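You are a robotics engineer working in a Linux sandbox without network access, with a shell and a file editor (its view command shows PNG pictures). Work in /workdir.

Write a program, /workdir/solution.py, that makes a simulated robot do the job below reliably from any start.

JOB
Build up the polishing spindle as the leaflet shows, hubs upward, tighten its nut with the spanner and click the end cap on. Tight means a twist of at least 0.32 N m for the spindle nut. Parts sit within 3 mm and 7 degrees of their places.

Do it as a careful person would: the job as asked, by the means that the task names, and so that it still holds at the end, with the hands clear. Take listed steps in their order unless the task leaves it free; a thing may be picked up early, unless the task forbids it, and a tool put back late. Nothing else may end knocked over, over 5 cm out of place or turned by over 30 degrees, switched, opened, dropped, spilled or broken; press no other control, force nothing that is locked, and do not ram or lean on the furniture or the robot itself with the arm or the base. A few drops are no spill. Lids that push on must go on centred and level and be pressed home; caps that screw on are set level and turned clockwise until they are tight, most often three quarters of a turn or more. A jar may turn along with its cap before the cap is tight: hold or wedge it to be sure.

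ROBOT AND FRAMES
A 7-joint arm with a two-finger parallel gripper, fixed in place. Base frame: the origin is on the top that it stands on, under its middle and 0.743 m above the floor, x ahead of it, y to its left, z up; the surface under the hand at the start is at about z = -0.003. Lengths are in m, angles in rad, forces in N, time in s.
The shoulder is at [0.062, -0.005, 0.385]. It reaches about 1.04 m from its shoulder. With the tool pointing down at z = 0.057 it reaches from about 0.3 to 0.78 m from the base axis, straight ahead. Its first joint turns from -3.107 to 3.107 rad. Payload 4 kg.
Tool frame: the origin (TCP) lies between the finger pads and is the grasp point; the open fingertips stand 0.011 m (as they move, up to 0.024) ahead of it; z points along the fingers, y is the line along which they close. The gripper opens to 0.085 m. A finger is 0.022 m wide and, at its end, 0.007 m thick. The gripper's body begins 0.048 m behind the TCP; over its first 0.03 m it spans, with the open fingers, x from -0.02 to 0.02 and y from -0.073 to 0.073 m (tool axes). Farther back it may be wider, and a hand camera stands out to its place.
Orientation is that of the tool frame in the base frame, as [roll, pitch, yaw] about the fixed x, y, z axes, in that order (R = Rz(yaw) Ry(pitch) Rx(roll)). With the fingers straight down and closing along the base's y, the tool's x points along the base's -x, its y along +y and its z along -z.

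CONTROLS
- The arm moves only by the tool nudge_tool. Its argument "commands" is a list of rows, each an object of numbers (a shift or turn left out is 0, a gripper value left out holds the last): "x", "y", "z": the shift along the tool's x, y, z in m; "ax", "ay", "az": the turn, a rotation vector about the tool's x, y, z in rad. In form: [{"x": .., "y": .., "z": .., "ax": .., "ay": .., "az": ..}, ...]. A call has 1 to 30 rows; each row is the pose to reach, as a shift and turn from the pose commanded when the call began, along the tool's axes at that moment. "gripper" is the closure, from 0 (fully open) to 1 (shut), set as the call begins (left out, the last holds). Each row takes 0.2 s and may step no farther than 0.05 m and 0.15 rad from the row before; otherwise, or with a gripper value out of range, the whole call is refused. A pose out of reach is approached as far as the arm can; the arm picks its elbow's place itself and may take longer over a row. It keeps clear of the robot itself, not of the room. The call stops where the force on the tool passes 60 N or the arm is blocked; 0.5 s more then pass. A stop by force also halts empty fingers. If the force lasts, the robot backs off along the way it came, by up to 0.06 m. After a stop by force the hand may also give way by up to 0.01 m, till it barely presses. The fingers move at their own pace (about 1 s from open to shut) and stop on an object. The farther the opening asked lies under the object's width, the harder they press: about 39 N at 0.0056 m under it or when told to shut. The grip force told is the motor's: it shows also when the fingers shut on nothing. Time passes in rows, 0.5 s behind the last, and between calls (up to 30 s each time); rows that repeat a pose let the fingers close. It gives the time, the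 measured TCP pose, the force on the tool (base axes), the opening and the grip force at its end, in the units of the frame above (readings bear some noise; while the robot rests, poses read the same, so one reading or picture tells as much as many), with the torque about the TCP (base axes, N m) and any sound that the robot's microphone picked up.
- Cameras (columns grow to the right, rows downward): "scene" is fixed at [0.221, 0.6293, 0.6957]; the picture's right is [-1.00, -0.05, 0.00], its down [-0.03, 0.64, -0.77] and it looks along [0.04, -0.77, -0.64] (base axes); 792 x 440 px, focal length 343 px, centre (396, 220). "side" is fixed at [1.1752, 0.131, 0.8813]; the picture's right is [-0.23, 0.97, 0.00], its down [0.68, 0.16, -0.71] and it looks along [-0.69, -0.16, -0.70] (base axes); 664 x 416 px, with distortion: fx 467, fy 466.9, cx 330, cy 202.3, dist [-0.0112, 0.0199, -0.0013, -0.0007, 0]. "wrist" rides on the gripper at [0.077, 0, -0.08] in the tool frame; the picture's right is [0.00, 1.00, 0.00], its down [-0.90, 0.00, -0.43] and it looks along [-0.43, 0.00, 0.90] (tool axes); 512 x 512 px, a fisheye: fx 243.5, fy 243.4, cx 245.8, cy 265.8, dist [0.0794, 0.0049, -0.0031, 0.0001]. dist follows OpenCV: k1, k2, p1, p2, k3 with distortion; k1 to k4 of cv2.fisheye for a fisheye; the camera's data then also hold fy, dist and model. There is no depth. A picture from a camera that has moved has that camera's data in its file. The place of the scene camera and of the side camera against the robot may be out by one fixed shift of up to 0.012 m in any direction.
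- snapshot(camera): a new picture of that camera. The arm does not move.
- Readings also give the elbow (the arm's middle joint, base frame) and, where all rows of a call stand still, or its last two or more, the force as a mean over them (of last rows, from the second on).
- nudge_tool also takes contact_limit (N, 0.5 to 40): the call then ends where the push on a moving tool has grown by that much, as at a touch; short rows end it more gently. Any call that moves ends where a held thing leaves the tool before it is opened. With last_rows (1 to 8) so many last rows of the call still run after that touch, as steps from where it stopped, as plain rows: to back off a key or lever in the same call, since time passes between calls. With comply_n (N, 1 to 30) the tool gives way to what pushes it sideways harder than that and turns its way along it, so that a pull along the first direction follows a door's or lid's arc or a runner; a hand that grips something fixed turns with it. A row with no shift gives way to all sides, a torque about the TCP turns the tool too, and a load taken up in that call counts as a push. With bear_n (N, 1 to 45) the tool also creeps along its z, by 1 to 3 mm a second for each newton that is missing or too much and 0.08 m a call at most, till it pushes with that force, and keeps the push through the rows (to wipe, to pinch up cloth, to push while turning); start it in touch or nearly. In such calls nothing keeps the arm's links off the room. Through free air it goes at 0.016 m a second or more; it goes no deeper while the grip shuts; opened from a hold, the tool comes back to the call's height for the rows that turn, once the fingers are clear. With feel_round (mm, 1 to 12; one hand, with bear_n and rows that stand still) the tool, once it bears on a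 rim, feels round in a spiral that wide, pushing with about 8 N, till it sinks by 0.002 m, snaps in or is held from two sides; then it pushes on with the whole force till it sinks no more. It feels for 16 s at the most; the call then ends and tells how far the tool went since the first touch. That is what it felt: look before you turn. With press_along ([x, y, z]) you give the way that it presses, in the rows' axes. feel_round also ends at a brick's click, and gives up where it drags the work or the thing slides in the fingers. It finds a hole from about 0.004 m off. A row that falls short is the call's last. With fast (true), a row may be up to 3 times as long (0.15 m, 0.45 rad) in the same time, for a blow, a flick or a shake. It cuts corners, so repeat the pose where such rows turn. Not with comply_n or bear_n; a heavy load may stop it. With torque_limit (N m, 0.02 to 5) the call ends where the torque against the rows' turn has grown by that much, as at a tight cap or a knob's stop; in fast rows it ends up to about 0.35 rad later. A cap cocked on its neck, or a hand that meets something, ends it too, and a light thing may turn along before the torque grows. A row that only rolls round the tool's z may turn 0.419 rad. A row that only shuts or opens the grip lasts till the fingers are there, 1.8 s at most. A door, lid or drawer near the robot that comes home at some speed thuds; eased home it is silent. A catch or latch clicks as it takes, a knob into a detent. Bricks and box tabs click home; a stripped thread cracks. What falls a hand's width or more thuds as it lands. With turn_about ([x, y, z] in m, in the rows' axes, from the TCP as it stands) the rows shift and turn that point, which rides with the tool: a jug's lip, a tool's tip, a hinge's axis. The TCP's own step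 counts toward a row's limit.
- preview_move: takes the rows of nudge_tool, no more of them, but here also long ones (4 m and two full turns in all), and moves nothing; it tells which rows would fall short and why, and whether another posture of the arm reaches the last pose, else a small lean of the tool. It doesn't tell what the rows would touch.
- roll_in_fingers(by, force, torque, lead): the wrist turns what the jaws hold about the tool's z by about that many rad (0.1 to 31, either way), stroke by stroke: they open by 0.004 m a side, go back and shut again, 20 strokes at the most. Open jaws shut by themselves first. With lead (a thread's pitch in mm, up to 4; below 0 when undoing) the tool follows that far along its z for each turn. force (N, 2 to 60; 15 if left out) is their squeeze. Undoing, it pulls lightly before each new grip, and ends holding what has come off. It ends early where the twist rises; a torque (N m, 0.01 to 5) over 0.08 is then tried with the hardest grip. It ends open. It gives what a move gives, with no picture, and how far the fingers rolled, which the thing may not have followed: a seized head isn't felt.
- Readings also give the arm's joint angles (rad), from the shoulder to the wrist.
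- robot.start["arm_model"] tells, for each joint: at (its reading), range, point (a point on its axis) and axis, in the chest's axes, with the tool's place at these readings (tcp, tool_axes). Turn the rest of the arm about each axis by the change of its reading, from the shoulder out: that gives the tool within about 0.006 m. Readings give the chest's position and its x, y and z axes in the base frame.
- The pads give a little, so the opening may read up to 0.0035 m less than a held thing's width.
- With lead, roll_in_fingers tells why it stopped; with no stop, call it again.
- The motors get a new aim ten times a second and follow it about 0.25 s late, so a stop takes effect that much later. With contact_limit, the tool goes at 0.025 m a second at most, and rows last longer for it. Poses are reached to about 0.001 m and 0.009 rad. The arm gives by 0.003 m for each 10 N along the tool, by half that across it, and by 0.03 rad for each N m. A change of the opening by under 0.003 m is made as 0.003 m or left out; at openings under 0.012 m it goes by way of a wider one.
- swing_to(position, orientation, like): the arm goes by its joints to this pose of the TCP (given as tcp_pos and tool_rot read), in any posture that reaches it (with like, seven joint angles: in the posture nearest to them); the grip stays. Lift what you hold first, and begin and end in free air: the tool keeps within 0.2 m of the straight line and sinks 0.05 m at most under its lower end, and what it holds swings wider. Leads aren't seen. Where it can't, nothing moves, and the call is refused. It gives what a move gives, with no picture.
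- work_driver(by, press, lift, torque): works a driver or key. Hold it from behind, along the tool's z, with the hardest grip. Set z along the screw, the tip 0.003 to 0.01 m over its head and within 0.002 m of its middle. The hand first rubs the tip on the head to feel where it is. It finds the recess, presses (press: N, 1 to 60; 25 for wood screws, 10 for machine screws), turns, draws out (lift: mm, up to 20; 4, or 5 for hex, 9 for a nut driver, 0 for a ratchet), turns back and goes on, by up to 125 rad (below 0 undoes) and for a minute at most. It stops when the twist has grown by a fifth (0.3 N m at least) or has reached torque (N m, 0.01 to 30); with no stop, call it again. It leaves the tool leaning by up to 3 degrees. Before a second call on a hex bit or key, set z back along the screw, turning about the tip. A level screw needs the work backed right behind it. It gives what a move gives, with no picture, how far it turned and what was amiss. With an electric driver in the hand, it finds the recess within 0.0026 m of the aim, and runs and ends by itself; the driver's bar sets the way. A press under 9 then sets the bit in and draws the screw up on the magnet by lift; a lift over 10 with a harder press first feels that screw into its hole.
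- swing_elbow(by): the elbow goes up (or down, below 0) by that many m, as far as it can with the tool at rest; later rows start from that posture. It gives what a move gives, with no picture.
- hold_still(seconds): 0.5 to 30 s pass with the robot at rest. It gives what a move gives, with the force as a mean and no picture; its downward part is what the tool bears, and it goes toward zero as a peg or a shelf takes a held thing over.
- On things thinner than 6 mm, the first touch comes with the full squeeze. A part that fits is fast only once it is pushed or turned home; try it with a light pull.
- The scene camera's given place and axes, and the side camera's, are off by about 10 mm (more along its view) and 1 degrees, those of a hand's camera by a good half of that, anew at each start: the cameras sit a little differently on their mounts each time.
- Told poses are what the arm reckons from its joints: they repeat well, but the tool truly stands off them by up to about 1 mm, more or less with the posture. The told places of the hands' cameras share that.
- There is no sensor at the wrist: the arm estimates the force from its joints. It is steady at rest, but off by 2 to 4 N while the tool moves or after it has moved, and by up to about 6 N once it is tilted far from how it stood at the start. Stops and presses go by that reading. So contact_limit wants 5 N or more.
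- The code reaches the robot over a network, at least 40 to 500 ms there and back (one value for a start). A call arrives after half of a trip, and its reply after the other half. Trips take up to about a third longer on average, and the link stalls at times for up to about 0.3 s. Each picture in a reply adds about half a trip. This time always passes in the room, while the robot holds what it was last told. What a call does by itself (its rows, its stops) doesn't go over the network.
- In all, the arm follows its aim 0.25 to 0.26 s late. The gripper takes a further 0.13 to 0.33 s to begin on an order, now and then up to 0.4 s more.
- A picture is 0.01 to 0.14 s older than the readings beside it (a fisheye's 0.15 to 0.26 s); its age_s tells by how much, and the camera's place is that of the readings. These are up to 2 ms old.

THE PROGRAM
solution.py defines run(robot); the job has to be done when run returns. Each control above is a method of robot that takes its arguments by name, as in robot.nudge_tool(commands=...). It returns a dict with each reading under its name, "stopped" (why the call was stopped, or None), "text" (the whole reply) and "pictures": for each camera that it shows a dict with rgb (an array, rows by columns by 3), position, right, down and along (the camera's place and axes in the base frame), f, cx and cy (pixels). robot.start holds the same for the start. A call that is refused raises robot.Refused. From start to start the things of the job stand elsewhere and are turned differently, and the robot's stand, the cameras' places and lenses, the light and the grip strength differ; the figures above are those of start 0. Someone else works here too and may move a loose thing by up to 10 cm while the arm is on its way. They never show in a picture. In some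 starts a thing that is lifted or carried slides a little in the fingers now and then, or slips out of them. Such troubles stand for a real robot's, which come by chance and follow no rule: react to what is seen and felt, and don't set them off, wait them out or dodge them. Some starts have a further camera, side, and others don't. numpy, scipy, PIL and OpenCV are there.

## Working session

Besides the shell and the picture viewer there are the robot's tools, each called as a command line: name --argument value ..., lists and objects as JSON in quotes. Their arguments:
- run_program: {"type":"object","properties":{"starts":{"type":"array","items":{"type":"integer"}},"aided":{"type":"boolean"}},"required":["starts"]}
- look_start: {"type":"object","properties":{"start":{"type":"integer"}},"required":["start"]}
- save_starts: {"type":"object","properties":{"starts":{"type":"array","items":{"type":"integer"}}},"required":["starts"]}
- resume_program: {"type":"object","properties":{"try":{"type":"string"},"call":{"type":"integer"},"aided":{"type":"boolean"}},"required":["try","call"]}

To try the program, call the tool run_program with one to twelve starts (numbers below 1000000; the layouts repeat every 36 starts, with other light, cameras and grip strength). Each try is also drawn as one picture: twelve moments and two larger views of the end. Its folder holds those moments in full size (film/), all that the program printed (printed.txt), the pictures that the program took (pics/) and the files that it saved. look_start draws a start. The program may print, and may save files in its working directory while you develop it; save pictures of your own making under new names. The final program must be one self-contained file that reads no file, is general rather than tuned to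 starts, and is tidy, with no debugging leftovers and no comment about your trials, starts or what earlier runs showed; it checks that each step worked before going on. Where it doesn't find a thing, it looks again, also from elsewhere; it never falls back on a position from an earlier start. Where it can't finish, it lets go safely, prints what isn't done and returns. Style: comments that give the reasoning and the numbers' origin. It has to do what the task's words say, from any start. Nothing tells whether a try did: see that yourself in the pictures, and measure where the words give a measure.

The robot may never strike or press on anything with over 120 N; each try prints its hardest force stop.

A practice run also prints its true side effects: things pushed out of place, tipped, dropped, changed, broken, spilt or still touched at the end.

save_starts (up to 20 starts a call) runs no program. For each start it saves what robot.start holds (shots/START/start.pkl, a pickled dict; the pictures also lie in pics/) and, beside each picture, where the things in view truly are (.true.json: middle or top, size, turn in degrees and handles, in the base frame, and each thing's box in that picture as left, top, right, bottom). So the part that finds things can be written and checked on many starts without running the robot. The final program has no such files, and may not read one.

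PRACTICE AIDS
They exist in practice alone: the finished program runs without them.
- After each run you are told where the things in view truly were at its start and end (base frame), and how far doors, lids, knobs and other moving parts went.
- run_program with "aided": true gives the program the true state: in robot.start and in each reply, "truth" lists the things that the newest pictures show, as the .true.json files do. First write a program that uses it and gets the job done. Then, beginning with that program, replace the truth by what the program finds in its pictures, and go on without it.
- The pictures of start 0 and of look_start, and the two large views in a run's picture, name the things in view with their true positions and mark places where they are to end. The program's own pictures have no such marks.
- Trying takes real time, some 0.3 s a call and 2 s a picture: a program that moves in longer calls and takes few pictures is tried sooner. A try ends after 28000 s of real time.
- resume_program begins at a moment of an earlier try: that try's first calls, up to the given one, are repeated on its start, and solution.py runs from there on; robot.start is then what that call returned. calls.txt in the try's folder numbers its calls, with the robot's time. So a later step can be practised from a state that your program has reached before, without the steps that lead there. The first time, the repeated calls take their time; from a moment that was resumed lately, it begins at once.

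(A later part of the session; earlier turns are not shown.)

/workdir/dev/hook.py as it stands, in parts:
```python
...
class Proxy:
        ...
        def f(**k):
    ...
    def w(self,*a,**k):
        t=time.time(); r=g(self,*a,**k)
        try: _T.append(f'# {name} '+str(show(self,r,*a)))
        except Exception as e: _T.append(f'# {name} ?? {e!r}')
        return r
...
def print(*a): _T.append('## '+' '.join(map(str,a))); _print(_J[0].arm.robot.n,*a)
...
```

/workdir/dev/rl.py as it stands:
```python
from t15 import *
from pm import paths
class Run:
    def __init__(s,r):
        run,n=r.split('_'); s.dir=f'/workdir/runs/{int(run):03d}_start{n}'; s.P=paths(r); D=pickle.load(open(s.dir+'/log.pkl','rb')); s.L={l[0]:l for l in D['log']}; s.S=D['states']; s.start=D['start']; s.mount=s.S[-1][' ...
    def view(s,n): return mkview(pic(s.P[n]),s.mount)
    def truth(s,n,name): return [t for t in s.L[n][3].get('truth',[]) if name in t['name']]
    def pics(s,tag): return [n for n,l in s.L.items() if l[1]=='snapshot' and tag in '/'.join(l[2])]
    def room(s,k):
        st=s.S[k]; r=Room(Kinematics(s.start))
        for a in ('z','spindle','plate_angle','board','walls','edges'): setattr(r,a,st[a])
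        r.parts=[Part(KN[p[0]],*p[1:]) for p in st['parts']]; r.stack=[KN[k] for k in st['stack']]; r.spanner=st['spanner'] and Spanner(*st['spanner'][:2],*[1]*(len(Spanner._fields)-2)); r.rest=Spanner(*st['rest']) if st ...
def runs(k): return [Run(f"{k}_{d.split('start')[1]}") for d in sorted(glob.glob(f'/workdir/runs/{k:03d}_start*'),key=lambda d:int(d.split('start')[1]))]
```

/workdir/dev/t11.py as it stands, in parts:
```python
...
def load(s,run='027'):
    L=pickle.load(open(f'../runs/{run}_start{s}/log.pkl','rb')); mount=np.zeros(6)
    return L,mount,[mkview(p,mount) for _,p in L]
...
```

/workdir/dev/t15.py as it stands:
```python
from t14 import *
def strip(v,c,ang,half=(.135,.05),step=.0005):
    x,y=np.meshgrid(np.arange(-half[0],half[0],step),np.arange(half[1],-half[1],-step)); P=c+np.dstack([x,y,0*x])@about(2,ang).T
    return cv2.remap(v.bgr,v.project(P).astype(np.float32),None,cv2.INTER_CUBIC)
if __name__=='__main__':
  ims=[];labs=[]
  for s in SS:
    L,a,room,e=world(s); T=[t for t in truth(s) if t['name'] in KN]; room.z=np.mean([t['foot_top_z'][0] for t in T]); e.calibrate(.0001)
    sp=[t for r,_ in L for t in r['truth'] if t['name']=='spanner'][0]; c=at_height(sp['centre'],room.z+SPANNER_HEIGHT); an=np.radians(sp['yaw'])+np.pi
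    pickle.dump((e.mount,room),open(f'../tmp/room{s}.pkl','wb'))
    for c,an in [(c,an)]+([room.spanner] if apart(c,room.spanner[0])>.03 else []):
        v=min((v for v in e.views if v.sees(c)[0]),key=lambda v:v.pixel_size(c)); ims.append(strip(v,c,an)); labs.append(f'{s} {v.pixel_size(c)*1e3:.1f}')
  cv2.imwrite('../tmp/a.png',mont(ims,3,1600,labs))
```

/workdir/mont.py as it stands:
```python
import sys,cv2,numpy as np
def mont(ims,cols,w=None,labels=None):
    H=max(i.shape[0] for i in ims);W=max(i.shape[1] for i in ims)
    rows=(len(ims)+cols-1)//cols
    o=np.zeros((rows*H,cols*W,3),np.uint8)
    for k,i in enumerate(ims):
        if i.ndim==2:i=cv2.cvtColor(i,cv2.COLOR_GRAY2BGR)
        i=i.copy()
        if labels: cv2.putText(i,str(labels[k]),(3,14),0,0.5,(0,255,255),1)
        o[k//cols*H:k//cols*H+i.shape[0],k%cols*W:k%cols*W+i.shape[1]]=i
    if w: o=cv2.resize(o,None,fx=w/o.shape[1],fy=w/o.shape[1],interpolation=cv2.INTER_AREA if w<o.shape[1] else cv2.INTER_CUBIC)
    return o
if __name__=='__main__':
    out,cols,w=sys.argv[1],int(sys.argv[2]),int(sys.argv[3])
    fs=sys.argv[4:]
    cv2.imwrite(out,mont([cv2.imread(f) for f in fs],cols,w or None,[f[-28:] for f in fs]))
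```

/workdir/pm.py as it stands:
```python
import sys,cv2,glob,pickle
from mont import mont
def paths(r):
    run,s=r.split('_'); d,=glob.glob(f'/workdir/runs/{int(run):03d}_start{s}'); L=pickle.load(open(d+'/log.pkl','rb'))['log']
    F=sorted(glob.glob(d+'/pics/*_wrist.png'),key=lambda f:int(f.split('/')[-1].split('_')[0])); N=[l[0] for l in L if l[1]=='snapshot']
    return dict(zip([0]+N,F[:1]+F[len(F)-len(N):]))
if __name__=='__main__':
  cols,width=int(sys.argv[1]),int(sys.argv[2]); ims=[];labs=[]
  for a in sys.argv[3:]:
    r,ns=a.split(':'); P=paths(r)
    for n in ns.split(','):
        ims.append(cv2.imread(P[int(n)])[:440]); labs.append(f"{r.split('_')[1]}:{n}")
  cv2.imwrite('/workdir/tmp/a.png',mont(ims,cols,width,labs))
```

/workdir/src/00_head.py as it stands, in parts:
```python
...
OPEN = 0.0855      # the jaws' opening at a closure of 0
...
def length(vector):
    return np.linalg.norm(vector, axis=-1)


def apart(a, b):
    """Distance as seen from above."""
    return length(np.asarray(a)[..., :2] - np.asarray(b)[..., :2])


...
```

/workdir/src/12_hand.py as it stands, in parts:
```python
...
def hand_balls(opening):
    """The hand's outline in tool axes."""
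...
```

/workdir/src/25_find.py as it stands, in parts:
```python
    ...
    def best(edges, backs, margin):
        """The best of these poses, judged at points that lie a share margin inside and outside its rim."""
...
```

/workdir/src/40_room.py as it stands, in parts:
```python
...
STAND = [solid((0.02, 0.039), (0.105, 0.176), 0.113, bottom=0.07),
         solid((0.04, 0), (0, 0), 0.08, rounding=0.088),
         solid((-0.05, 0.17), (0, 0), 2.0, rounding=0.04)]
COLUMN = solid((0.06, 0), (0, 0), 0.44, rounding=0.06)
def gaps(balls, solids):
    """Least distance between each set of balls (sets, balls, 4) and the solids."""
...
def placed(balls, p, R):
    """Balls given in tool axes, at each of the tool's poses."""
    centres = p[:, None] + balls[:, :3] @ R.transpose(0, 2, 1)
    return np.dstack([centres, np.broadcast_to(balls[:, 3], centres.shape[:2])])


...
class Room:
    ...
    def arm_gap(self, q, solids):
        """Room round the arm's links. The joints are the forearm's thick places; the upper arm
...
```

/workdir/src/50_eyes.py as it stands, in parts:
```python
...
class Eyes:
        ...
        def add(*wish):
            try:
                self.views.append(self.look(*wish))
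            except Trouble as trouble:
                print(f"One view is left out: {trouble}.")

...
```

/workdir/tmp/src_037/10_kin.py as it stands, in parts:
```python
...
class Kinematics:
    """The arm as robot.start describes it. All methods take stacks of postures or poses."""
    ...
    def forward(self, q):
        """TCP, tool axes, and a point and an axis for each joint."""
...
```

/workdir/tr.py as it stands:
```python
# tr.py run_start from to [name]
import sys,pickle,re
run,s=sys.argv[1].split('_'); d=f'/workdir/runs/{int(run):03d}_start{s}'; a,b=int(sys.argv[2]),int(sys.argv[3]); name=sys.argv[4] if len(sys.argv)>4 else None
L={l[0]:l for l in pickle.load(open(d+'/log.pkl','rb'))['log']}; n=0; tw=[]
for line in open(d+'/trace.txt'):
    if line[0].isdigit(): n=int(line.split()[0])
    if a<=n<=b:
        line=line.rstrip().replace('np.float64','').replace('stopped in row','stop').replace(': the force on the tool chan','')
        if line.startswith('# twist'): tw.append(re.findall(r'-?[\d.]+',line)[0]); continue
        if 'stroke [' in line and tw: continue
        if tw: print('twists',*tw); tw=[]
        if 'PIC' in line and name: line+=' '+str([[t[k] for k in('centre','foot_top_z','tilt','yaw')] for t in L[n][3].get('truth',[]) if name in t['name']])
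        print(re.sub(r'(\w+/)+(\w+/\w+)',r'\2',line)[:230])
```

```bash
cd /workdir/dev; python - <<'E'
from rl import *
r=Run('40_8'); room=r.room(14); n0,o0=room.edges[2]; prev=None; k=0
for n,l in r.L.items():
    if l[1] in('swing_to','nudge_tool') and l[3]['stopped'] and n>700:
        if l[1]=='swing_to':
            q=np.linspace(prev,l[4]['like'],20); p,Rr,pts,_=room.kin.forward(q); hb=placed(hand_balls(OPEN),p,Rr)
            wall=min((o0-hb[...,:3]@n0-hb[...,3]).min(),(o0-pts[:,3:]@n0).min()-.06)
            if wall>0: print(n,'wall',round(wall,3),'stand',round(gaps(hb,STAND+[COLUMN]).min(),3),round(room.arm_gap(q,STAND).min(),3),np.round(prev,1),np.round(l[4]['like'],1),np.round(l[3]['joint angles'],1),np.round(l[4]['position'],2),l[3]['stopped'][38:50])
        else: print(n,l[1],l[3]['stopped'][:60])
    prev=l[3].get('joint angles',prev)
print(r.L[1830][3]['text'][:300], r.L[1830][3]['joint angles'])
E
cd ..; grep -B3 -A3 "passed its limit\|row [0-9]*: the force on the tool passe" runs/040_start5/trace.txt | cut -c1-160; python tr.py 40_34 38 56 | cut -c1-150
```

```text
797 wall 0.068 stand 0.112 0.022 [-1.8 -0.3  0.   2.1 -0.   1.1  0.1] [-1.5 -0.1  0.   2.2  0.1  0.9 -0.1] [-1.7 -0.2  0.   2.3  0.2  0.7 -0.3] [ 0.05 -0.29  0.34] robot's body
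798 wall 0.027 stand 0.128 0.031 [-1.7 -0.2  0.   2.3  0.2  0.7 -0.3] [-0.7  0.5 -0.   1.6  0.2  1.  -1.1] [-1.7 -0.2 -0.1  2.3  0.3  0.7 -0.5] [ 0.4  -0.38  0.31] robot's body
873 wall 0.031 stand 0.075 0.024 [-1.2  0.   0.1  1.9  0.2  1.1 -1.1] [-1.8 -0.3  0.   2.2  0.2  1.2 -1.2] [-1.5 -0.1 -0.1  2.2  0.5  1.  -1.1] [-0.04 -0.18  0.38]  at 74 N (th
957 wall 0.021 stand 0.053 -0.017 [ 1.7 -1.2 -0.7  2.1 -0.3  1.4  0.2] [ 1.7 -1.4 -0.9  2.4 -0.6  1.3  0.2] [ 1.7 -1.2 -0.7  2.1 -0.3  1.4  0.2] [-0.12  0.    0.31] e is now the
959 wall 0.032 stand 0.027 -0.02 [ 1.8 -1.1  0.   2.  -0.   1.6  0.2] [ 0.6 -0.2  0.   2.   0.   1.  -0.1] [ 1.6 -0.9 -0.   2.   0.   1.5  0.1] [0.35 0.18 0.42] e is now the
960 wall 0.007 stand 0.029 -0.045 [ 1.6 -0.9 -0.   2.   0.   1.5  0.1] [-0.1 -0.3 -0.   2.2  0.1  1.1 -1.3] [ 1.5 -0.8 -0.   2.   0.1  1.5 -0.1] [ 0.29 -0.05  0.39] ing outside)
961 wall 0.03 stand 0.027 -0.022 [ 1.5 -0.8 -0.   2.   0.1  1.5 -0.1] [-0.2 -0.1 -0.   2.  -0.1  1.1  1.5] [ 1.4 -0.8 -0.   2.   0.1  1.4  0. ] [ 0.36 -0.02  0.39] ing outside)
962 wall 0.027 stand 0.032 -0.025 [ 1.4 -0.8 -0.   2.   0.1  1.4  0. ] [-0.4 -0.2 -0.   2.1  0.2  0.9 -0.8] [ 1.4 -0.7  0.   2.   0.1  1.4 -0.1] [ 0.3  -0.18  0.39] ing outside)
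968 wall 0.009 stand 0.126 -0.043 [ 1.6 -0.8  0.4  1.2 -0.1  1.8 -0.2] [ 1.3 -0.8  0.7  1.4  0.1  1.8 -0.2] [ 1.4 -0.8  0.7  1.4 -0.   1.8 -0.2] [ 0.25 -0.03  0.64] ing outside)
969 wall 0.012 stand 0.173 -0.04 [ 1.4 -0.8  0.7  1.4 -0.   1.8 -0.2] [-0.5 -0.2  0.5  2.  -0.2  1.1  1.4] [ 1.3 -0.8  0.7  1.4 -0.   1.8 -0.1] [ 0.29 -0.21  0.45] ing outside)
970 wall 0.016 stand 0.243 -0.036 [ 1.3 -0.8  0.7  1.4 -0.   1.8 -0.1] [-0.4 -0.2  0.3  1.8 -0.2  1.1  0.5] [ 1.3 -0.8  0.7  1.4 -0.   1.7 -0. ] [ 0.36 -0.21  0.5 ] ing outside)
1074 wall 0.018 stand 0.138 0.007 [-2.  -0.5  0.1  2.4 -1.6  0.7  2.6] [-1.8 -0.   0.8  2.4 -1.1  1.2  3. ] [-1.9 -0.3  0.5  2.5 -1.4  0.9  2.9] [ 0.05 -0.33  0.41]  at 60 N (th
1087 wall 0.017 stand 0.057 -0.011 [-3.1  0.1  0.4  2.6 -1.5  0.3  2.4] [-3.   0.6  0.9  2.4 -0.8  1.   3. ] [-3.1  0.1  0.6  2.6 -1.5  0.6  2.6] [-0.15 -0.01  0.18]  at 76 N (th
1098 wall 0.02 stand 0.057 0.001 [-3.1  0.1  0.4  2.6 -1.5  0.4  2.1] [-3.   0.6  0.8  2.4 -0.8  1.   2. ] [-3.1  0.2  0.6  2.6 -1.5  0.6  2.3] [-0.14 -0.01  0.18]  at 71 N (th
1117 wall 0.011 stand 0.1 0.042 [-2.2 -0.3  0.6  2.4 -0.2  0.9  1.1] [-1.8 -0.1 -0.   2.4  0.1  0.6 -0. ] [-2.  -0.3  0.3  2.4 -0.   0.7  0.5] [-0.02 -0.28  0.31]  at 66 N (th
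1232 wall 0.014 stand 0.043 -0.024 [-1.3 -0.   0.1  2.2 -2.6 -1.1  1.1] [-2.5  0.2  0.1  2.4 -2.7 -1.1  1.7] [-1.4 -0.   0.2  2.2 -2.6 -1.1  1.1] [-0.08  0.03  0.27]  at 60 N (th
1234 wall 0.013 stand 0.089 -0.013 [-1.3 -0.   0.1  2.3 -2.5 -1.1  0.9] [-1.6  0.7  0.   2.1 -2.8 -0.7  0.3] [-1.3  0.1  0.1  2.3 -2.5 -1.   0.7] [-0.02 -0.26  0.12]  at 60 N (th
1277 wall 0.007 stand 0.104 -0.016 [-1.2  0.2 -0.   1.6 -0.2  1.2  1.2] [-2.  -0.3  0.4  2.2 -0.1  1.1  0.9] [-1.7 -0.2  0.2  2.1 -0.1  1.1  0.8] [-0.07 -0.18  0.38]  at 80 N (th
1278 wall 0.034 stand 0.099 0.015 [-1.7 -0.2  0.2  2.1 -0.1  1.1  0.8] [ 0.5 -0.   0.   2.4  0.3  0.8 -1.5] [-1.7 -0.1  0.2  2.1 -0.1  1.1  0.8] [0.29 0.06 0.29] t's body); t
1283 wall 0.028 stand 0.102 0.03 [-1.8 -0.2  0.1  2.4  0.3  0.7 -0.3] [ 0.2  0.1  0.   2.1  0.3  0.9 -1.5] [-1.7 -0.2 -0.   2.5  0.5  0.7 -0.7] [ 0.38 -0.01  0.31] robot's body
1284 wall 0.001 stand 0.095 0.033 [-1.7 -0.2 -0.   2.5  0.5  0.7 -0.7] [-1.3 -0.  -0.1  2.4  1.6 -0.1 -0.9] [-1.6 -0.2 -0.1  2.5  0.8  0.6 -1. ] [ 0.23 -0.37  0.35] robot's body
1328 wall 0.03 stand 0.556 0.044 [-1.   1.4  0.1  0.4  0.5  0.9 -1. ] [-1.2  1.5  0.   0.4 -0.5  1.1  0.9] [-1.2  1.4  0.   0.4 -0.1  1.   0.6] [ 0.5  -0.65  0.05]  outside); t
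1329 wall 0.048 stand 0.567 0.026 [-1.2  1.4  0.   0.4 -0.1  1.   0.6] [-0.2  1.2 -0.   0.8  0.8  0.7 -1.3] [-1.1  1.5  0.   0.4  0.2  1.   0.3] [ 0.84 -0.26  0.14]  outside); t
1347 wall 0.004 stand 0.35 -0.034 [-1.   0.9  0.   0.6  0.   1.8 -1.1] [-1.4  0.5  0.   1.6 -0.2  1.1  1.5] [-1.3  0.6  0.   1.3 -0.2  1.2  0.9] [ 0.17 -0.48  0.31] e is now the
1370 wall 0.014 stand 0.103 -0.024 [-1.4 -0.1  0.1  2.1 -0.2  1.1  1.4] [-2.1  0.3  0.   2.4 -0.4  0.5  2. ] [-2.   0.2  0.   2.4 -0.4  0.5  1.9] [-0.02 -0.26  0.2 ]  at 79 N (th
1386 wall 0.013 stand 0.139 0.036 [-1.   0.1 -0.2  2.4 -1.9 -0.9  0.3] [-2.1 -0.2 -0.   2.2 -0.6  0.8  2. ] [-1.4  0.1 -0.1  2.5 -1.7 -0.6  1.1] [ 0.04 -0.35  0.41]  at 60 N (th
1475 wall 0.086 stand 0.033 0.034 [ 1.1 -0.2 -0.2  1.9 -1.1  0.   0.6] [ 1.9 -1.1  0.4  2.  -0.1  0.9  0.9] [ 0.8 -0.6  0.6  2.  -1.   1.6  1.9] [0.13 0.19 0.69] thing outsid
1607 wall 0.015 stand 0.043 -0.023 [-0.8  0.1  1.   2.  -0.1  1.3 -1.4] [-1.1 -0.   1.   2.2 -0.2  1.4 -1.1] [-0.9  0.   1.1  2.1 -0.1  1.3 -1.2] [ 0.03 -0.16  0.35] ing outside)
1681 wall 0.004 stand 0.109 -0.034 [-0.9 -0.1  0.6  2.4  0.5  0.7 -1.4] [-1.9  0.4  0.   2.2  0.2  0.7 -2.6] [-1.3  0.1  0.3  2.4  0.4  0.6 -2.3] [-0.05 -0.24  0.2 ]  at 67 N (th
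1808 wall 0.014 stand 0.045 -0.019 [-1.4  0.   0.1  2.6  0.9  0.6 -2.7] [-2.6  0.2  0.6  2.3  0.1  1.  -2.7] [-1.8  0.  -0.3  2.6  0.9  0.7 -2.8] [-0.08  0.05  0.26]  at 77 N (th
1829 wall 0.009 stand 0.253 0.038 [-1.6 -0.2 -0.   1.5 -0.7 -1.6  1. ] [-1.  -0.  -0.   1.6 -0.6 -1.2  0.9] [-1.6 -0.2 -0.   1.5 -0.7 -1.6  1. ] [ 0.14 -0.44  1.05] robot's body
t: 4304.2
tcp_pos: [-0.1364, -0.1774, 1.101]
tool_rot: [-0.634, -0.407, 0.759]
wrist_force: [5.8, 5.6, 1.5]
ft_torque: [0.53, -0.53, 0.89]
opening: 0.0851
grip_force: 0.1
joint angles: [-1.606, -0.152, -0.026, 1.494, -0.7, -1.604, 1.011]
elbow: [0.0572, 0.0639, 0.8011]
the upper arm leant on somethi [-1.606, -0.152, -0.026, 1.494, -0.7, -1.604, 1.011]
# carry felt wheel off[-25.1 0.0 32.0] err[-0.6 0.1 -0.1] tilt 0
167 375 stack/lower_onto_spindle/lead [457.5 19.1 283.9] F[-1 -1 2] o39.1  
168 380 stack/lower_onto_spindle/lead [457.6 19.6 185.5] F[-1 3 1] o39.4 stopped in row 11: the force on the tool chan 
169 382 stack/lower_onto_spindle/lead [458.4 21.1 147.5] F[-1 3 3] o39.4 stopped in row 5: the force on the tool passe 
170 386 stack/lower_onto_spindle/lead [458.1 20.3 84.3] F[-2 -0 3] o39.4 stopped in row 8: the force on the tool chang 
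# lower_onto_spindle felt wheel [1.0 1.6 2.6] sp[460.9 29.4 -8.4]
171 388 stack/let_go/jaws [458.1 20.3 84.3] F[-1 -0 2] o52.0  
38 106 feel_bench/point_at [-94.9 340.7 42.9] F[1 -1 1] o0.0
39 108 feel_bench/shift [-94.9 341.0 37.0] F[0 -0 3] o0.0 stop 5g
40 110 back_off/shift [-94.1 340.4 96.7] F[0 0 1] o0.0
42 PIC feel_bench/picture
## Trying to measure the bench: the fingers did not meet the bench where it was seen.
43 112 point_at/jaws [-94.1 340.4 96.3] F[0 -0 1] o0.0
44 114 swing/swing_toward [-94.5 340.5 42.0] F[-1 -1 2] o0.0
45 115 feel_bench/point_at [-95.8 340.8 43.6] F[-1 -1 2] o0.0
46 117 feel_bench/shift [-95.5 340.7 36.8] F[-0 -1 3] o0.0 stop 5g
47 118 back_off/shift [-95.2 339.9 97.5] F[1 -0 1] o0.0
49 PIC feel_bench/picture
## Trying to measure the bench: the fingers did not meet the bench where it was seen.
50 121 point_at/jaws [-95.3 339.7 96.8] F[1 -0 1] o0.0
51 124 swing/swing_toward [-69.6 339.8 43.0] F[1 -1 0] o0.0
52 125 feel_bench/point_at [-69.8 341.1 43.2] F[1 -1 0] o0.0
53 128 feel_bench/shift [-70.0 341.0 19.8] F[1 -1 2] o0.0 stop 14
54 130 back_off/shift [-69.8 340.7 80.6] F[2 -0 0] o0.0
# calibrate [0.1 -1.2 12.5 -2.0 9.0 -4.6] sp[298.7 363.3 -4.0] parts 15 None
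55 145 look/jaws [-69.7 340.8 80.1] F[2 -0 0] o84.8
56 149 swing/swing_toward [-127.0 488.5 159.5] F[-3 1 1] o84.8
```

```bash
cd /workdir/dev; python - <<'E'
from rl import *
r=Run('40_8')
for n in (797,1283,1829,1475): print(n,r.L[n][3]['stopped'],r.L[n][3]['joint angles'],r.L[n][3]['elbow'])
c=np.array([[-.05,.17,.45],[-.05,.17,.6],[-.05,.17,.75]]); best=[]
for n in r.P:
    if n in r.L or n==0:
        d=json.load(open(r.P[n][:-4]+'.json')); w=c-d['position']; a=np.arccos(w@d['along']/length(w)); 
        if (w@d['down']/length(w)).max()<.2: best.append((a.max().round(2),n))
print(sorted(best)[:6])
for q in runs(40): 
    print(q.name,[ (os.path.basename(f)[4:-5],np.round(json.load(open(f))['position'],2).tolist()) for f in glob.glob(q.dir+'/pics/000_s*.json') for os in [__import__('os')]],end=' ')
E
ls ../runs/040_start8/film | head -30
```

```text
797 the arm was blocked (upper arm on the robot's body); the commanded pose is now the measured one [-1.735, -0.225, 0.017, 2.32, 0.227, 0.749, -0.297] [0.0699, 0.094, 0.795]
1283 the arm was blocked (upper arm on the robot's body); the commanded pose is now the measured one [-1.737, -0.211, -0.014, 2.471, 0.543, 0.668, -0.733] [0.0691, 0.0882, 0.796]
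1829 the arm was blocked (upper arm on the robot's body); the commanded pose is now the measured one [-1.606, -0.152, -0.028, 1.492, -0.702, -1.602, 1.012] [0.0572, 0.0639, 0.8011]
1475 the arm was blocked (upper arm on something outside); the commanded pose is now the measured one [0.833, -0.564, 0.641, 1.984, -1.002, 1.609, 1.901] [-0.0838, -0.1679, 0.7433]
[(np.float64(1.87), 802), (np.float64(1.91), 974), (np.float64(1.93), 451), (np.float64(2.0), 1497), (np.float64(2.04), 22), (np.float64(2.05), 229)]
40_1 [('scene', [0.39, 0.48, 0.7]), ('side', [0.73, 0.55, 0.73])] 40_5 [('scene', [0.39, 0.48, 0.53]), ('side', [1.16, 0.02, 0.99])] 40_8 [('scene', [0.39, -0.63, 0.69]), ('side', [1.59, -0.47, 0.9])] 40_9 [('scene', [0.07, 0.49, 0.69]), ('side', [1.57, 0.73, 0.99])] 40_11 [('scene', [0.23, 0.63, 0.54]), ('side', [-0.3, 0.72, 0.73])] 40_19 [('scene', [0.06, 0.48, 0.54]), ('side', [-0.06, 0.25, 0.81])] 40_22 [('scene', [0.05, 0.48, 0.69]), ('side', [-0.23, 0.94, 1.29])] 40_23 [('scene', [0.41, -0.48, 0.54]), ('side', [0.5, 0.77, 0.81])] 40_26 [('scene', [0.06, 0.48, 0.54]), ('side', [1.09, 0.33, 0.97])] 40_32 [('scene', [0.05, 0.64, 0.69]), ('side', [1.02, 0.58, 1.01])] 40_34 [('scene', [0.22, 0.64, 0.69]), ('side', [0.86, 1.2, 1.13])] 40_35 [('scene', [0.07, 0.5, 0.54]), ('side', [0.21, 0.61, 1.0])] 00_0s.png
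01_111s.png
02_194s.png
03_383s.png
04_733s.png
05_1118s.png
06_1379s.png
07_1886s.png
08_2576s.png
09_3345s.png
10_3708s.png
11_4304s.png
```

```bash
cd /workdir; python - <<'E'
import cv2,glob
from mont import mont
fs=['runs/040_start8/pics/000_side.png','runs/040_start23/pics/000_side.png','runs/040_start1/pics/000_side.png','runs/040_start26/pics/000_side.png','runs/040_start9/pics/000_side.png','runs/040_start34/pics/000_side.png']
cv2.imwrite('tmp/a.png',mont([cv2.imread(f) for f in fs],2,1600,[f[5:16] for f in fs]))
E
```

```text
(no output)
```

View /workdir/tmp/a.png

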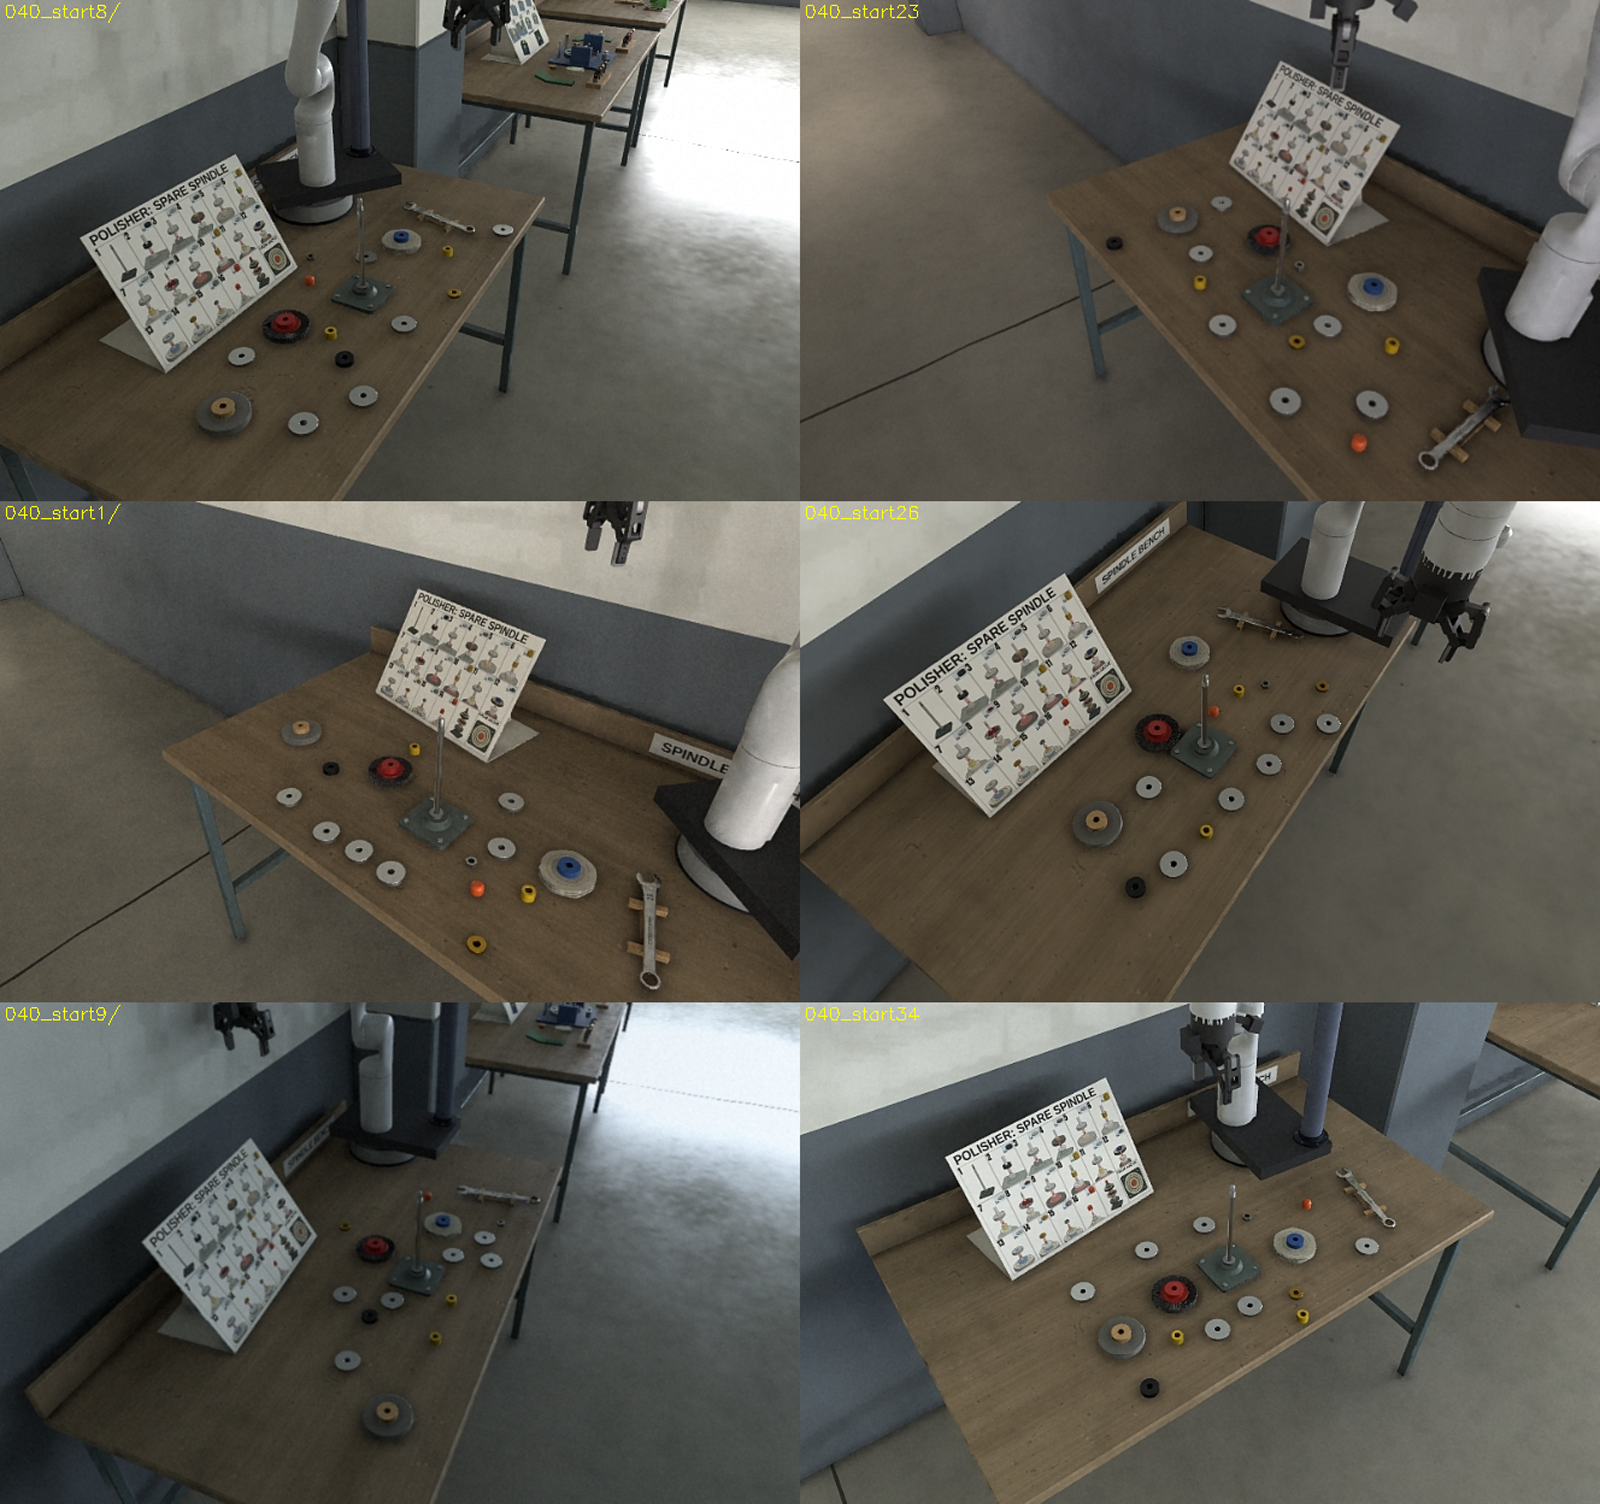

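```bash
cd /workdir/dev; python - <<'E'
from rl import *
rows=[]
for r in runs(40)+runs(37)+runs(35)+runs(30):
    kin=Kinematics(r.start)
    for n,l in r.L.items():
        if l[1] in('swing_to','nudge_tool'):
            q=np.array(l[3]['joint angles']); e=np.array(l[3]['elbow']); d=apart(e,(-.05,.17))
            body="robot's body" in (l[3]['stopped'] or '')
            if d<.175 or body: rows.append((round(float(d),3),r.name,n,e.round(3).tolist(),q[:4].round(2).tolist(),body,l[2][0]))
rows.sort(); seen=set()
for x in rows:
    k=(x[1],x[2]//20,x[5])
    if k not in seen and len(seen)<40: seen.add(k); print(*x)
E
```

```text
0.107 35_15 372 [-0.047, 0.277, 0.683] [1.96, 0.78, 0.44, 1.69] False tighten
0.127 40_34 362 [0.075, 0.194, 0.758] [1.53, 0.47, 0.79, 1.72] False run_nut_down
0.132 30_0 368 [0.058, 0.246, 0.726] [1.6, 0.62, 0.03, 2.05] False sweep
0.134 37_32 1144 [0.043, 0.266, 0.711] [1.66, 0.69, -0.56, 1.75] False look
0.135 37_32 1035 [0.081, 0.201, 0.754] [1.49, 0.5, 0.04, 2.0] False look
0.136 37_34 126 [0.085, 0.154, 0.776] [1.44, 0.38, 0.04, 2.23] False look
0.136 40_8 794 [0.079, 0.126, 0.786] [-1.76, -0.31, 0.04, 2.12] False look
0.137 37_19 539 [0.086, 0.151, 0.777] [1.47, 0.36, 1.42, 1.88] False put_back
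0.137 40_22 322 [0.086, 0.15, 0.777] [1.44, 0.36, 0.38, 1.71] False pick
0.139 40_8 744 [0.089, 0.18, 0.764] [1.44, 0.45, 0.04, 2.12] False look
0.139 40_8 1281 [0.079, 0.119, 0.788] [-1.77, -0.29, 0.08, 2.33] False look
0.14 37_34 317 [0.071, 0.24, 0.73] [1.55, 0.61, 0.06, 2.1] False look
0.141 30_11 410 [0.087, 0.203, 0.752] [1.46, 0.51, -0.01, 2.13] False travel
0.141 35_22 141 [-0.049, 0.311, 0.646] [1.92, 0.9, -0.01, 1.93] False pick
0.141 37_32 459 [0.035, 0.283, 0.696] [1.68, 0.75, -0.56, 1.96] False look
0.141 37_32 763 [0.089, 0.193, 0.757] [1.45, 0.49, -0.56, 2.15] False look
0.141 40_8 1485 [0.086, 0.132, 0.784] [-1.8, -0.32, -0.18, 2.43] False look
0.142 40_8 797 [0.07, 0.094, 0.795] [-1.74, -0.22, 0.02, 2.32] True look
0.142 40_8 877 [-0.025, 0.03, 0.796] [-0.4, -0.22, 0.14, 2.24] False look
0.143 40_8 354 [0.092, 0.183, 0.762] [1.43, 0.46, -0.0, 2.1] False look
0.143 40_8 397 [0.088, 0.135, 0.782] [-1.82, -0.33, -0.46, 1.78] False look
0.143 40_8 1279 [0.08, 0.111, 0.79] [-1.8, -0.27, 0.14, 2.31] False look
0.144 30_11 53 [0.036, 0.055, 0.801] [-1.25, -0.14, 0.07, 2.43] False sweep
0.144 30_11 507 [0.094, 0.164, 0.771] [1.4, 0.41, 0.02, 2.18] False sweep
0.144 35_13 7 [-0.068, 0.027, 0.785] [-0.25, -0.32, 0.01, 2.0] False look
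0.144 40_8 379 [0.019, 0.043, 0.801] [-0.91, -0.14, 0.11, 2.09] False look
0.144 40_8 1283 [0.069, 0.088, 0.796] [-1.74, -0.21, -0.01, 2.47] True look
0.145 30_11 67 [0.095, 0.164, 0.771] [1.4, 0.41, 0.0, 2.17] False sweep
0.145 30_11 525 [0.094, 0.19, 0.759] [1.42, 0.48, -0.04, 2.04] False sweep
0.145 30_4 4 [-0.03, 0.026, 0.795] [-0.33, -0.22, 0.04, 1.93] False add
0.145 37_34 184 [-0.046, 0.025, 0.791] [-0.28, -0.26, -0.3, 2.15] False look
0.145 40_23 430 [0.09, 0.131, 0.784] [1.38, 0.32, 0.01, 2.33] False look
0.145 40_8 689 [0.093, 0.149, 0.777] [-1.82, -0.37, 0.02, 2.15] False look
0.146 30_0 10 [-0.066, 0.025, 0.785] [-0.24, -0.31, 0.04, 2.0] False add
0.146 40_32 311 [0.096, 0.164, 0.771] [1.39, 0.41, -0.01, 2.06] False look
0.146 40_8 1589 [-0.04, 0.024, 0.793] [-0.28, -0.25, 0.12, 2.43] False look
0.147 30_8 489 [0.091, 0.128, 0.784] [1.37, 0.32, -0.02, 2.38] False look
0.147 40_34 73 [0.07, 0.254, 0.72] [1.55, 0.65, -0.04, 1.82] False carry
0.147 40_5 508 [0.049, 0.279, 0.699] [1.63, 0.73, 0.01, 1.74] False look
0.148 30_14 423 [0.089, 0.222, 0.741] [1.46, 0.56, 0.11, 2.06] False take
```

```bash
cd /workdir; awk '/run the nut down/{f=1} f' runs/040_start34/trace.txt | grep -v "PIC\|twist" | sed 's/stopped in row/stop/; s/: the force on the tool//' | awk '!/tighten\/stroke \[/ || ++c%12==0' | cut -c1-150 | head -64
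```

```text
# persist ('run the nut down', True, 364)
365 882 tighten/look/jaws [298.6 362.6 303.3] F[0 -1 2] o85.3  
366 886 look/travel/swing/swing_toward [251.3 416.3 268.2] F[4 -2 2] o85.3  
# see_nut 29.7 41.0
369 891 look/travel/swing/swing_toward [336.4 565.0 309.9] F[3 -3 3] o85.3  
370 895 look/travel/swing/swing_toward [72.5 571.9 217.3] F[-2 -0 3] o85.3  
371 897 look/travel/swing/swing_toward [-4.7 361.7 180.2] F[-3 -0 -0] o85.3  
# find_spanner Spanner(middle=array([-0.1113,  0.3431,  0.0105]), way=np.float64(1.4398966328953218), score=np.float64(0.452546449796557))
374 902 tighten/take/jaws [-4.6 362.0 179.9] F[-3 -0 -0] o35.6  
375 908 take/travel/swing/swing_toward [-28.2 391.7 189.5] F[-3 2 1] o35.6  
376 914 take/travel/swing/swing_toward [-109.9 353.9 75.5] F[-0 -2 1] o35.6  
379 916 tighten/take [-112.1 340.1 46.5] F[-0 -1 1] o35.6  
380 918 tighten/take [-111.5 340.6 28.9] F[-1 -2 1] o35.6  
381 920 tighten/take/jaws [-112.0 340.7 28.9] F[-1 -2 1] o18.4  
382 921 tighten/take [-111.4 341.0 49.2] F[1 -2 -2] o18.4  
383 922 tighten/take [-111.5 340.8 48.7] F[0 -2 -2] o18.4  
384 925 tighten/take [-111.7 340.9 188.9] F[-0 -2 -1] o18.4  
385 928 face_nut/travel/swing/swing_toward [305.7 339.6 380.6] F[-3 0 -1] o18.4  
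386 930 face_nut/travel/swing/swing_toward [444.8 339.2 304.8] F[-2 1 -1] o18.4  
# follow_slot slot[-94.2 -4.0 -0.5] side 1 pitch -0.1 yaw 163.6 true yaw 165.0 tilt 2 dc[1.2 -1.3 0.8] ft[-6.2 6.8]
389 934 tighten/stroke/face_nut [441.6 339.5 257.7] F[-0 0 -0] o18.4  
# follow_slot slot[-94.2 -4.0 -1.0] side 1 pitch -0.1 yaw 163.3 true yaw 165.0 tilt 2 dc[1.2 -1.7 0.6] ft[-6.4 7.6]
# see_nut 45.5 41.0
392 938 face_nut/travel/swing/swing_toward [446.5 380.1 306.0] F[-3 0 1] o18.4  
# follow_slot slot[-94.5 -4.1 -0.3] side 1 pitch 0.2 yaw 179.5 true yaw -179.0 tilt 2 dc[1.1 -1.1 0.4] ft[-6.6 7.4]
395 941 tighten/stroke/face_nut [442.3 377.7 256.6] F[-1 -1 -1] o18.4  
# follow_slot slot[-94.3 -4.0 -0.5] side 1 pitch 0.1 yaw 179.6 true yaw -179.0 tilt 2 dc[1.0 -1.8 0.9] ft[-6.1 6.9]
# see_nut 40.4 41.0
# face_nut 40.4 41.0 [1.4 0.6 234.0] pull 0.7
398 945 tighten/stroke/engage [422.1 401.8 245.4] F[-1 -2 -0] o18.4  
399 952 tighten/stroke/engage [413.7 355.1 247.2] F[10 -0 -0] o18.4  
400 955 tighten/stroke/engage [412.8 355.3 248.4] F[18 0 -1] o18.4  
412 971 tighten/stroke [407.4 328.8 247.5] F[15 -4 -0] o18.4  
424 987 tighten/stroke [396.6 305.1 245.8] F[14 -5 -1] o18.4  
436 1004 tighten/stroke [400.4 288.3 244.4] F[-2 1 -0] o18.4  
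438 1009 face_nut/travel/swing/swing_toward [421.5 278.6 305.8] F[-2 0 -1] o18.4  
# follow_slot slot[-93.3 -4.0 -0.1] side 1 pitch -0.2 yaw 137.8 true yaw 139.0 tilt 1 dc[1.7 -0.9 0.2] ft[-7.8 7.2]
441 1012 tighten/stroke/face_nut [415.8 281.0 257.0] F[-2 0 0] o18.4  
# follow_slot slot[-93.4 -4.0 -0.0] side 1 pitch -0.0 yaw 138.0 true yaw 139.0 tilt 0 dc[1.9 -1.2 -0.4] ft[-6.4 6.6]
# see_nut 37.7 38.0
444 1017 face_nut/travel/swing/swing_toward [447.1 359.9 305.0] F[-1 -1 -1] o18.4  
# follow_slot slot[-93.3 -4.0 -0.0] side 1 pitch -0.1 yaw 171.6 true yaw 173.0 tilt 0 dc[1.3 -1.0 -0.5] ft[-6.5 5.5]
447 1020 tighten/stroke/face_nut [441.4 359.0 256.9] F[-2 -0 1] o18.4  
# follow_slot slot[-93.1 -4.0 -0.0] side 1 pitch -0.0 yaw 171.7 true yaw 173.0 tilt 0 dc[1.2 -1.7 -0.6] ft[-6.6 5.4]
# see_nut 38.2 38.0
# face_nut 38.2 38.0 [1.5 0.3 234.0] pull 0.7
450 1024 tighten/stroke/engage [422.5 396.1 244.3] F[-1 0 -1] o18.4  
451 1031 tighten/stroke/engage [412.0 350.2 245.2] F[8 -0 -2] o18.4  
452 1034 tighten/stroke/engage [411.0 351.3 246.7] F[17 0 -0] o18.4  
463 1049 tighten/stroke [405.5 327.2 246.0] F[14 -2 -2] o18.4  
475 1065 tighten/stroke [394.0 303.5 245.2] F[14 -7 -1] o18.4  
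487 1081 tighten/stroke [382.9 289.2 245.8] F[12 -11 0] o18.4  
490 1087 face_nut/travel/swing/swing_toward [417.2 274.7 304.6] F[-3 0 1] o18.4  
# follow_slot slot[-92.6 -4.0 -0.0] side 1 pitch 0.3 yaw 135.4 true yaw 137.0 tilt 1 dc[1.9 -1.1 -1.3] ft[-8.2 6.8]
493 1090 tighten/stroke/face_nut [411.8 277.5 256.8] F[-1 1 0] o18.4  
# follow_slot slot[-92.3 -4.0 -0.0] side 1 pitch -0.6 yaw 136.1 true yaw 137.0 tilt 1 dc[1.8 -1.2 -0.3] ft[-9.3 7.7]
# see_nut 38.8 37.0
496 1095 face_nut/travel/swing/swing_toward [445.5 362.9 304.6] F[-3 0 -1] o18.4  
# follow_slot slot[-92.2 -4.0 -0.0] side 1 pitch -0.1 yaw 172.8 true yaw 174.0 tilt 1 dc[0.5 -0.9 -1.3] ft[-8.3 5.7]
499 1098 tighten/stroke/face_nut [440.5 362.1 256.2] F[-2 1 -1] o18.4  
# follow_slot slot[-92.0 -3.9 -0.0] side 1 pitch -0.1 yaw 173.0 true yaw 174.0 tilt 1 dc[1.2 -1.5 -0.4] ft[-7.4 6.6]
# see_nut 36.2 37.0
# face_nut 36.2 37.0 [0.8 0.4 234.0] pull 0.7
502 1102 tighten/stroke/engage [422.4 392.3 244.6] F[-2 -1 -1] o18.4  
```

```bash
cd /workdir; awk '/tighten the nut/{f=1} f' runs/040_start19/trace.txt | grep -v "PIC\|twist" | sed 's/stopped in row/stop/; s/: the force on the tool//' | cut -c1-150 | grep -v "look/" | head -48; cd dev; python - <<'E'
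from rl import *
for nm in('40_19','40_35'):
  r=Run(nm); last=None
  for n,l in r.L.items():
    t=[x for x in l[3].get('truth',[]) if x['name']=='spanner']
    if t and l[1]=='snapshot' and t[0]['centre'][2]<.05 and (last is None or apart(t[0]['centre'],last)>.002): last=t[0]['centre']; print(nm,n,last,t[0]['yaw'],t[0]['tilt'])
E
```

```text
# persist ('tighten the nut', True, 495)
# follow_slot slot[-87.9 -3.8 -9.1] side 1 pitch 0.2 yaw 52.3 true yaw 53.0 tilt 14 dc[-31.1 -1.7 -3.0] ft[-37.1 31.9]
498 1199 lay_down/travel/swing/swing_toward [420.9 -166.6 310.2] F[3 2 -0] o17.7  
499 1203 lay_down/travel/swing/swing_toward [520.7 -237.1 370.4] F[2 -0 0] o17.7  
500 1206 lay_down/travel/swing/swing_toward [459.7 -218.9 348.1] F[0 -2 -1] o17.7  
501 1209 lay_down/travel/swing/swing_toward [352.1 -145.1 310.3] F[1 -2 0] o17.7  
502 1215 lay_down/travel/swing/swing_toward [318.1 -134.2 196.9] F[-1 -1 -2] o17.7  
503 1218 put_away/lay_down [317.3 -134.2 57.3] F[-0 -2 -3] o17.7  
504 1221 put_away/lay_down [277.5 -133.9 57.9] F[1 -1 -0] o17.7  
505 1223 put_away/lay_down [277.4 -134.1 35.8] F[-0 -2 2] o17.7 stop 8 chang 
506 1225 put_away/lay_down/jaws [277.4 -134.1 35.8] F[-0 -2 2] o36.0  
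507 1227 put_away/lay_down/shift [277.1 -134.2 56.1] F[0 -2 -3] o36.0  
508 1228 put_away/lay_down/shift [278.8 -103.7 81.5] F[-1 -3 0] o36.0  
# find_spanner Spanner(middle=array([ 0.2748, -0.1654,  0.0028]), way=np.float64(1.562069680534925), score=np.float64(0.32709444650083197))
## Trying to put the spanner back: it does not lie on its rest.
# find_spanner Spanner(middle=array([ 0.2765, -0.1598,  0.0028]), way=np.float64(1.557706357404939), score=np.float64(0.46808296700489427))
# persist ('put the spanner back', True, 517)
# find_spanner Spanner(middle=array([ 0.2764, -0.1602,  0.0028]), way=np.float64(1.562069680534925), score=np.float64(0.4743383987936144))
521 1262 return_rest/slide/jaws [266.3 -218.8 202.4] F[1 0 -1] o36.0  
522 1267 slide/travel/swing/swing_toward [488.0 -407.7 162.7] F[2 0 1] o36.0  
523 1272 slide/travel/swing/swing_toward [333.3 -175.2 77.9] F[0 -0 0] o36.0  
526 1275 return_rest/slide [323.1 -176.1 51.5] F[0 -1 0] o36.0  
527 1278 return_rest/slide [314.0 -176.3 25.1] F[2 -0 -0] o36.0  
528 1280 return_rest/slide/jaws [313.8 -176.2 25.1] F[2 -0 0] o11.9  
529 1285 return_rest/slide/shift [215.2 -150.2 27.1] F[2 0 -0] o11.9  
530 1286 return_rest/slide/jaws [215.6 -150.1 27.0] F[0 0 0] o36.0  
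531 1288 return_rest/slide/shift [235.0 -149.9 79.8] F[-1 -1 -3] o36.0  
# persist ("put the spanner's rest back", True, 531)
# OTHER POSTURE [-0.43 0.04 0.11 2.00 -0.29 0.78 -0.16] [-0.202, 0.031, 0.354, 2.005, -0.305, 0.778, -0.145]
591 1444 set_cap/take/pick/jaws [623.7 -37.0 291.3] F[1 0 1] o33.3  
592 1447 pick/travel/swing/swing_toward [793.6 21.2 178.8] F[1 0 1] o33.3  
593 1450 pick/travel/swing/swing_toward [839.1 85.2 78.7] F[0 -1 -1] o33.3  
596 1454 set_cap/take/pick [849.3 82.0 39.6] F[2 0 0] o33.3  
597 1456 set_cap/take/pick [854.5 79.7 34.7] F[1 -0 2] o33.3  
598 1458 set_cap/take/pick [855.5 80.5 22.6] F[1 -0 2] o33.3 stop 9 chang 
599 1459 set_cap/take/pick [853.7 79.8 23.3] F[1 -1 1] o33.3  
600 1461 set_cap/take/pick/jaws [854.0 79.7 23.7] F[1 -1 1] o21.8  
601 1463 set_cap/take/pick [838.0 85.6 77.7] F[2 2 2] o21.8  
# pick end cap at[861 78 -3] off[-9.1 -0.0 25.8] lean 0.6
602 1466 carry/travel/swing/swing_toward [693.8 93.8 64.5] F[1 0 -0] o21.8  
603 1468 set_cap/take/set_down/carry [693.3 92.9 63.0] F[0 0 -0] o21.8  
# carry end cap off[-10.1 0.0 25.1] err[0.2 0.2 0.4] tilt 0
606 1474 set_cap/take/set_down/lead [694.2 92.3 23.9] F[1 -0 2] o21.8 stop 15 chan 
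607 1475 take/set_down/let_go/jaws [694.1 92.1 23.8] F[1 -0 2] o34.0  
608 1477 set_down/let_go/back_off/shift [672.3 118.7 73.5] F[1 2 1] o34.0  
609 1478 set_cap/take/pick/jaws [672.3 118.3 73.2] F[1 2 1] o34.0  
610 1481 pick/travel/swing/swing_toward [685.2 103.2 100.0] F[0 -1 -0] o34.0  
611 1483 pick/travel/swing/swing_toward [697.9 87.6 81.1] F[1 -2 1] o34.0  
40_19 18 [0.172, -0.103, 0.012] -88.0 2
40_19 446 [0.279, -0.131, 0.012] -89.0 2
40_19 517 [0.278, -0.163, 0.012] -90.0 2
40_19 539 [0.18, -0.138, 0.012] -90.0 2
40_35 18 [0.157, 0.084, 0.011] -97.0 2
40_35 392 [0.209, 0.054, 0.011] -97.0 2
40_35 412 [0.487, 0.08, 0.008] 28.0 175
40_35 435 [0.501, 0.023, 0.001] 29.0 179
40_35 493 [0.456, 0.18, 0.001] 83.0 1
40_35 529 [0.404, 0.15, 0.001] 84.0 1
40_35 561 [0.208, 0.056, 0.011] -97.0 2
```

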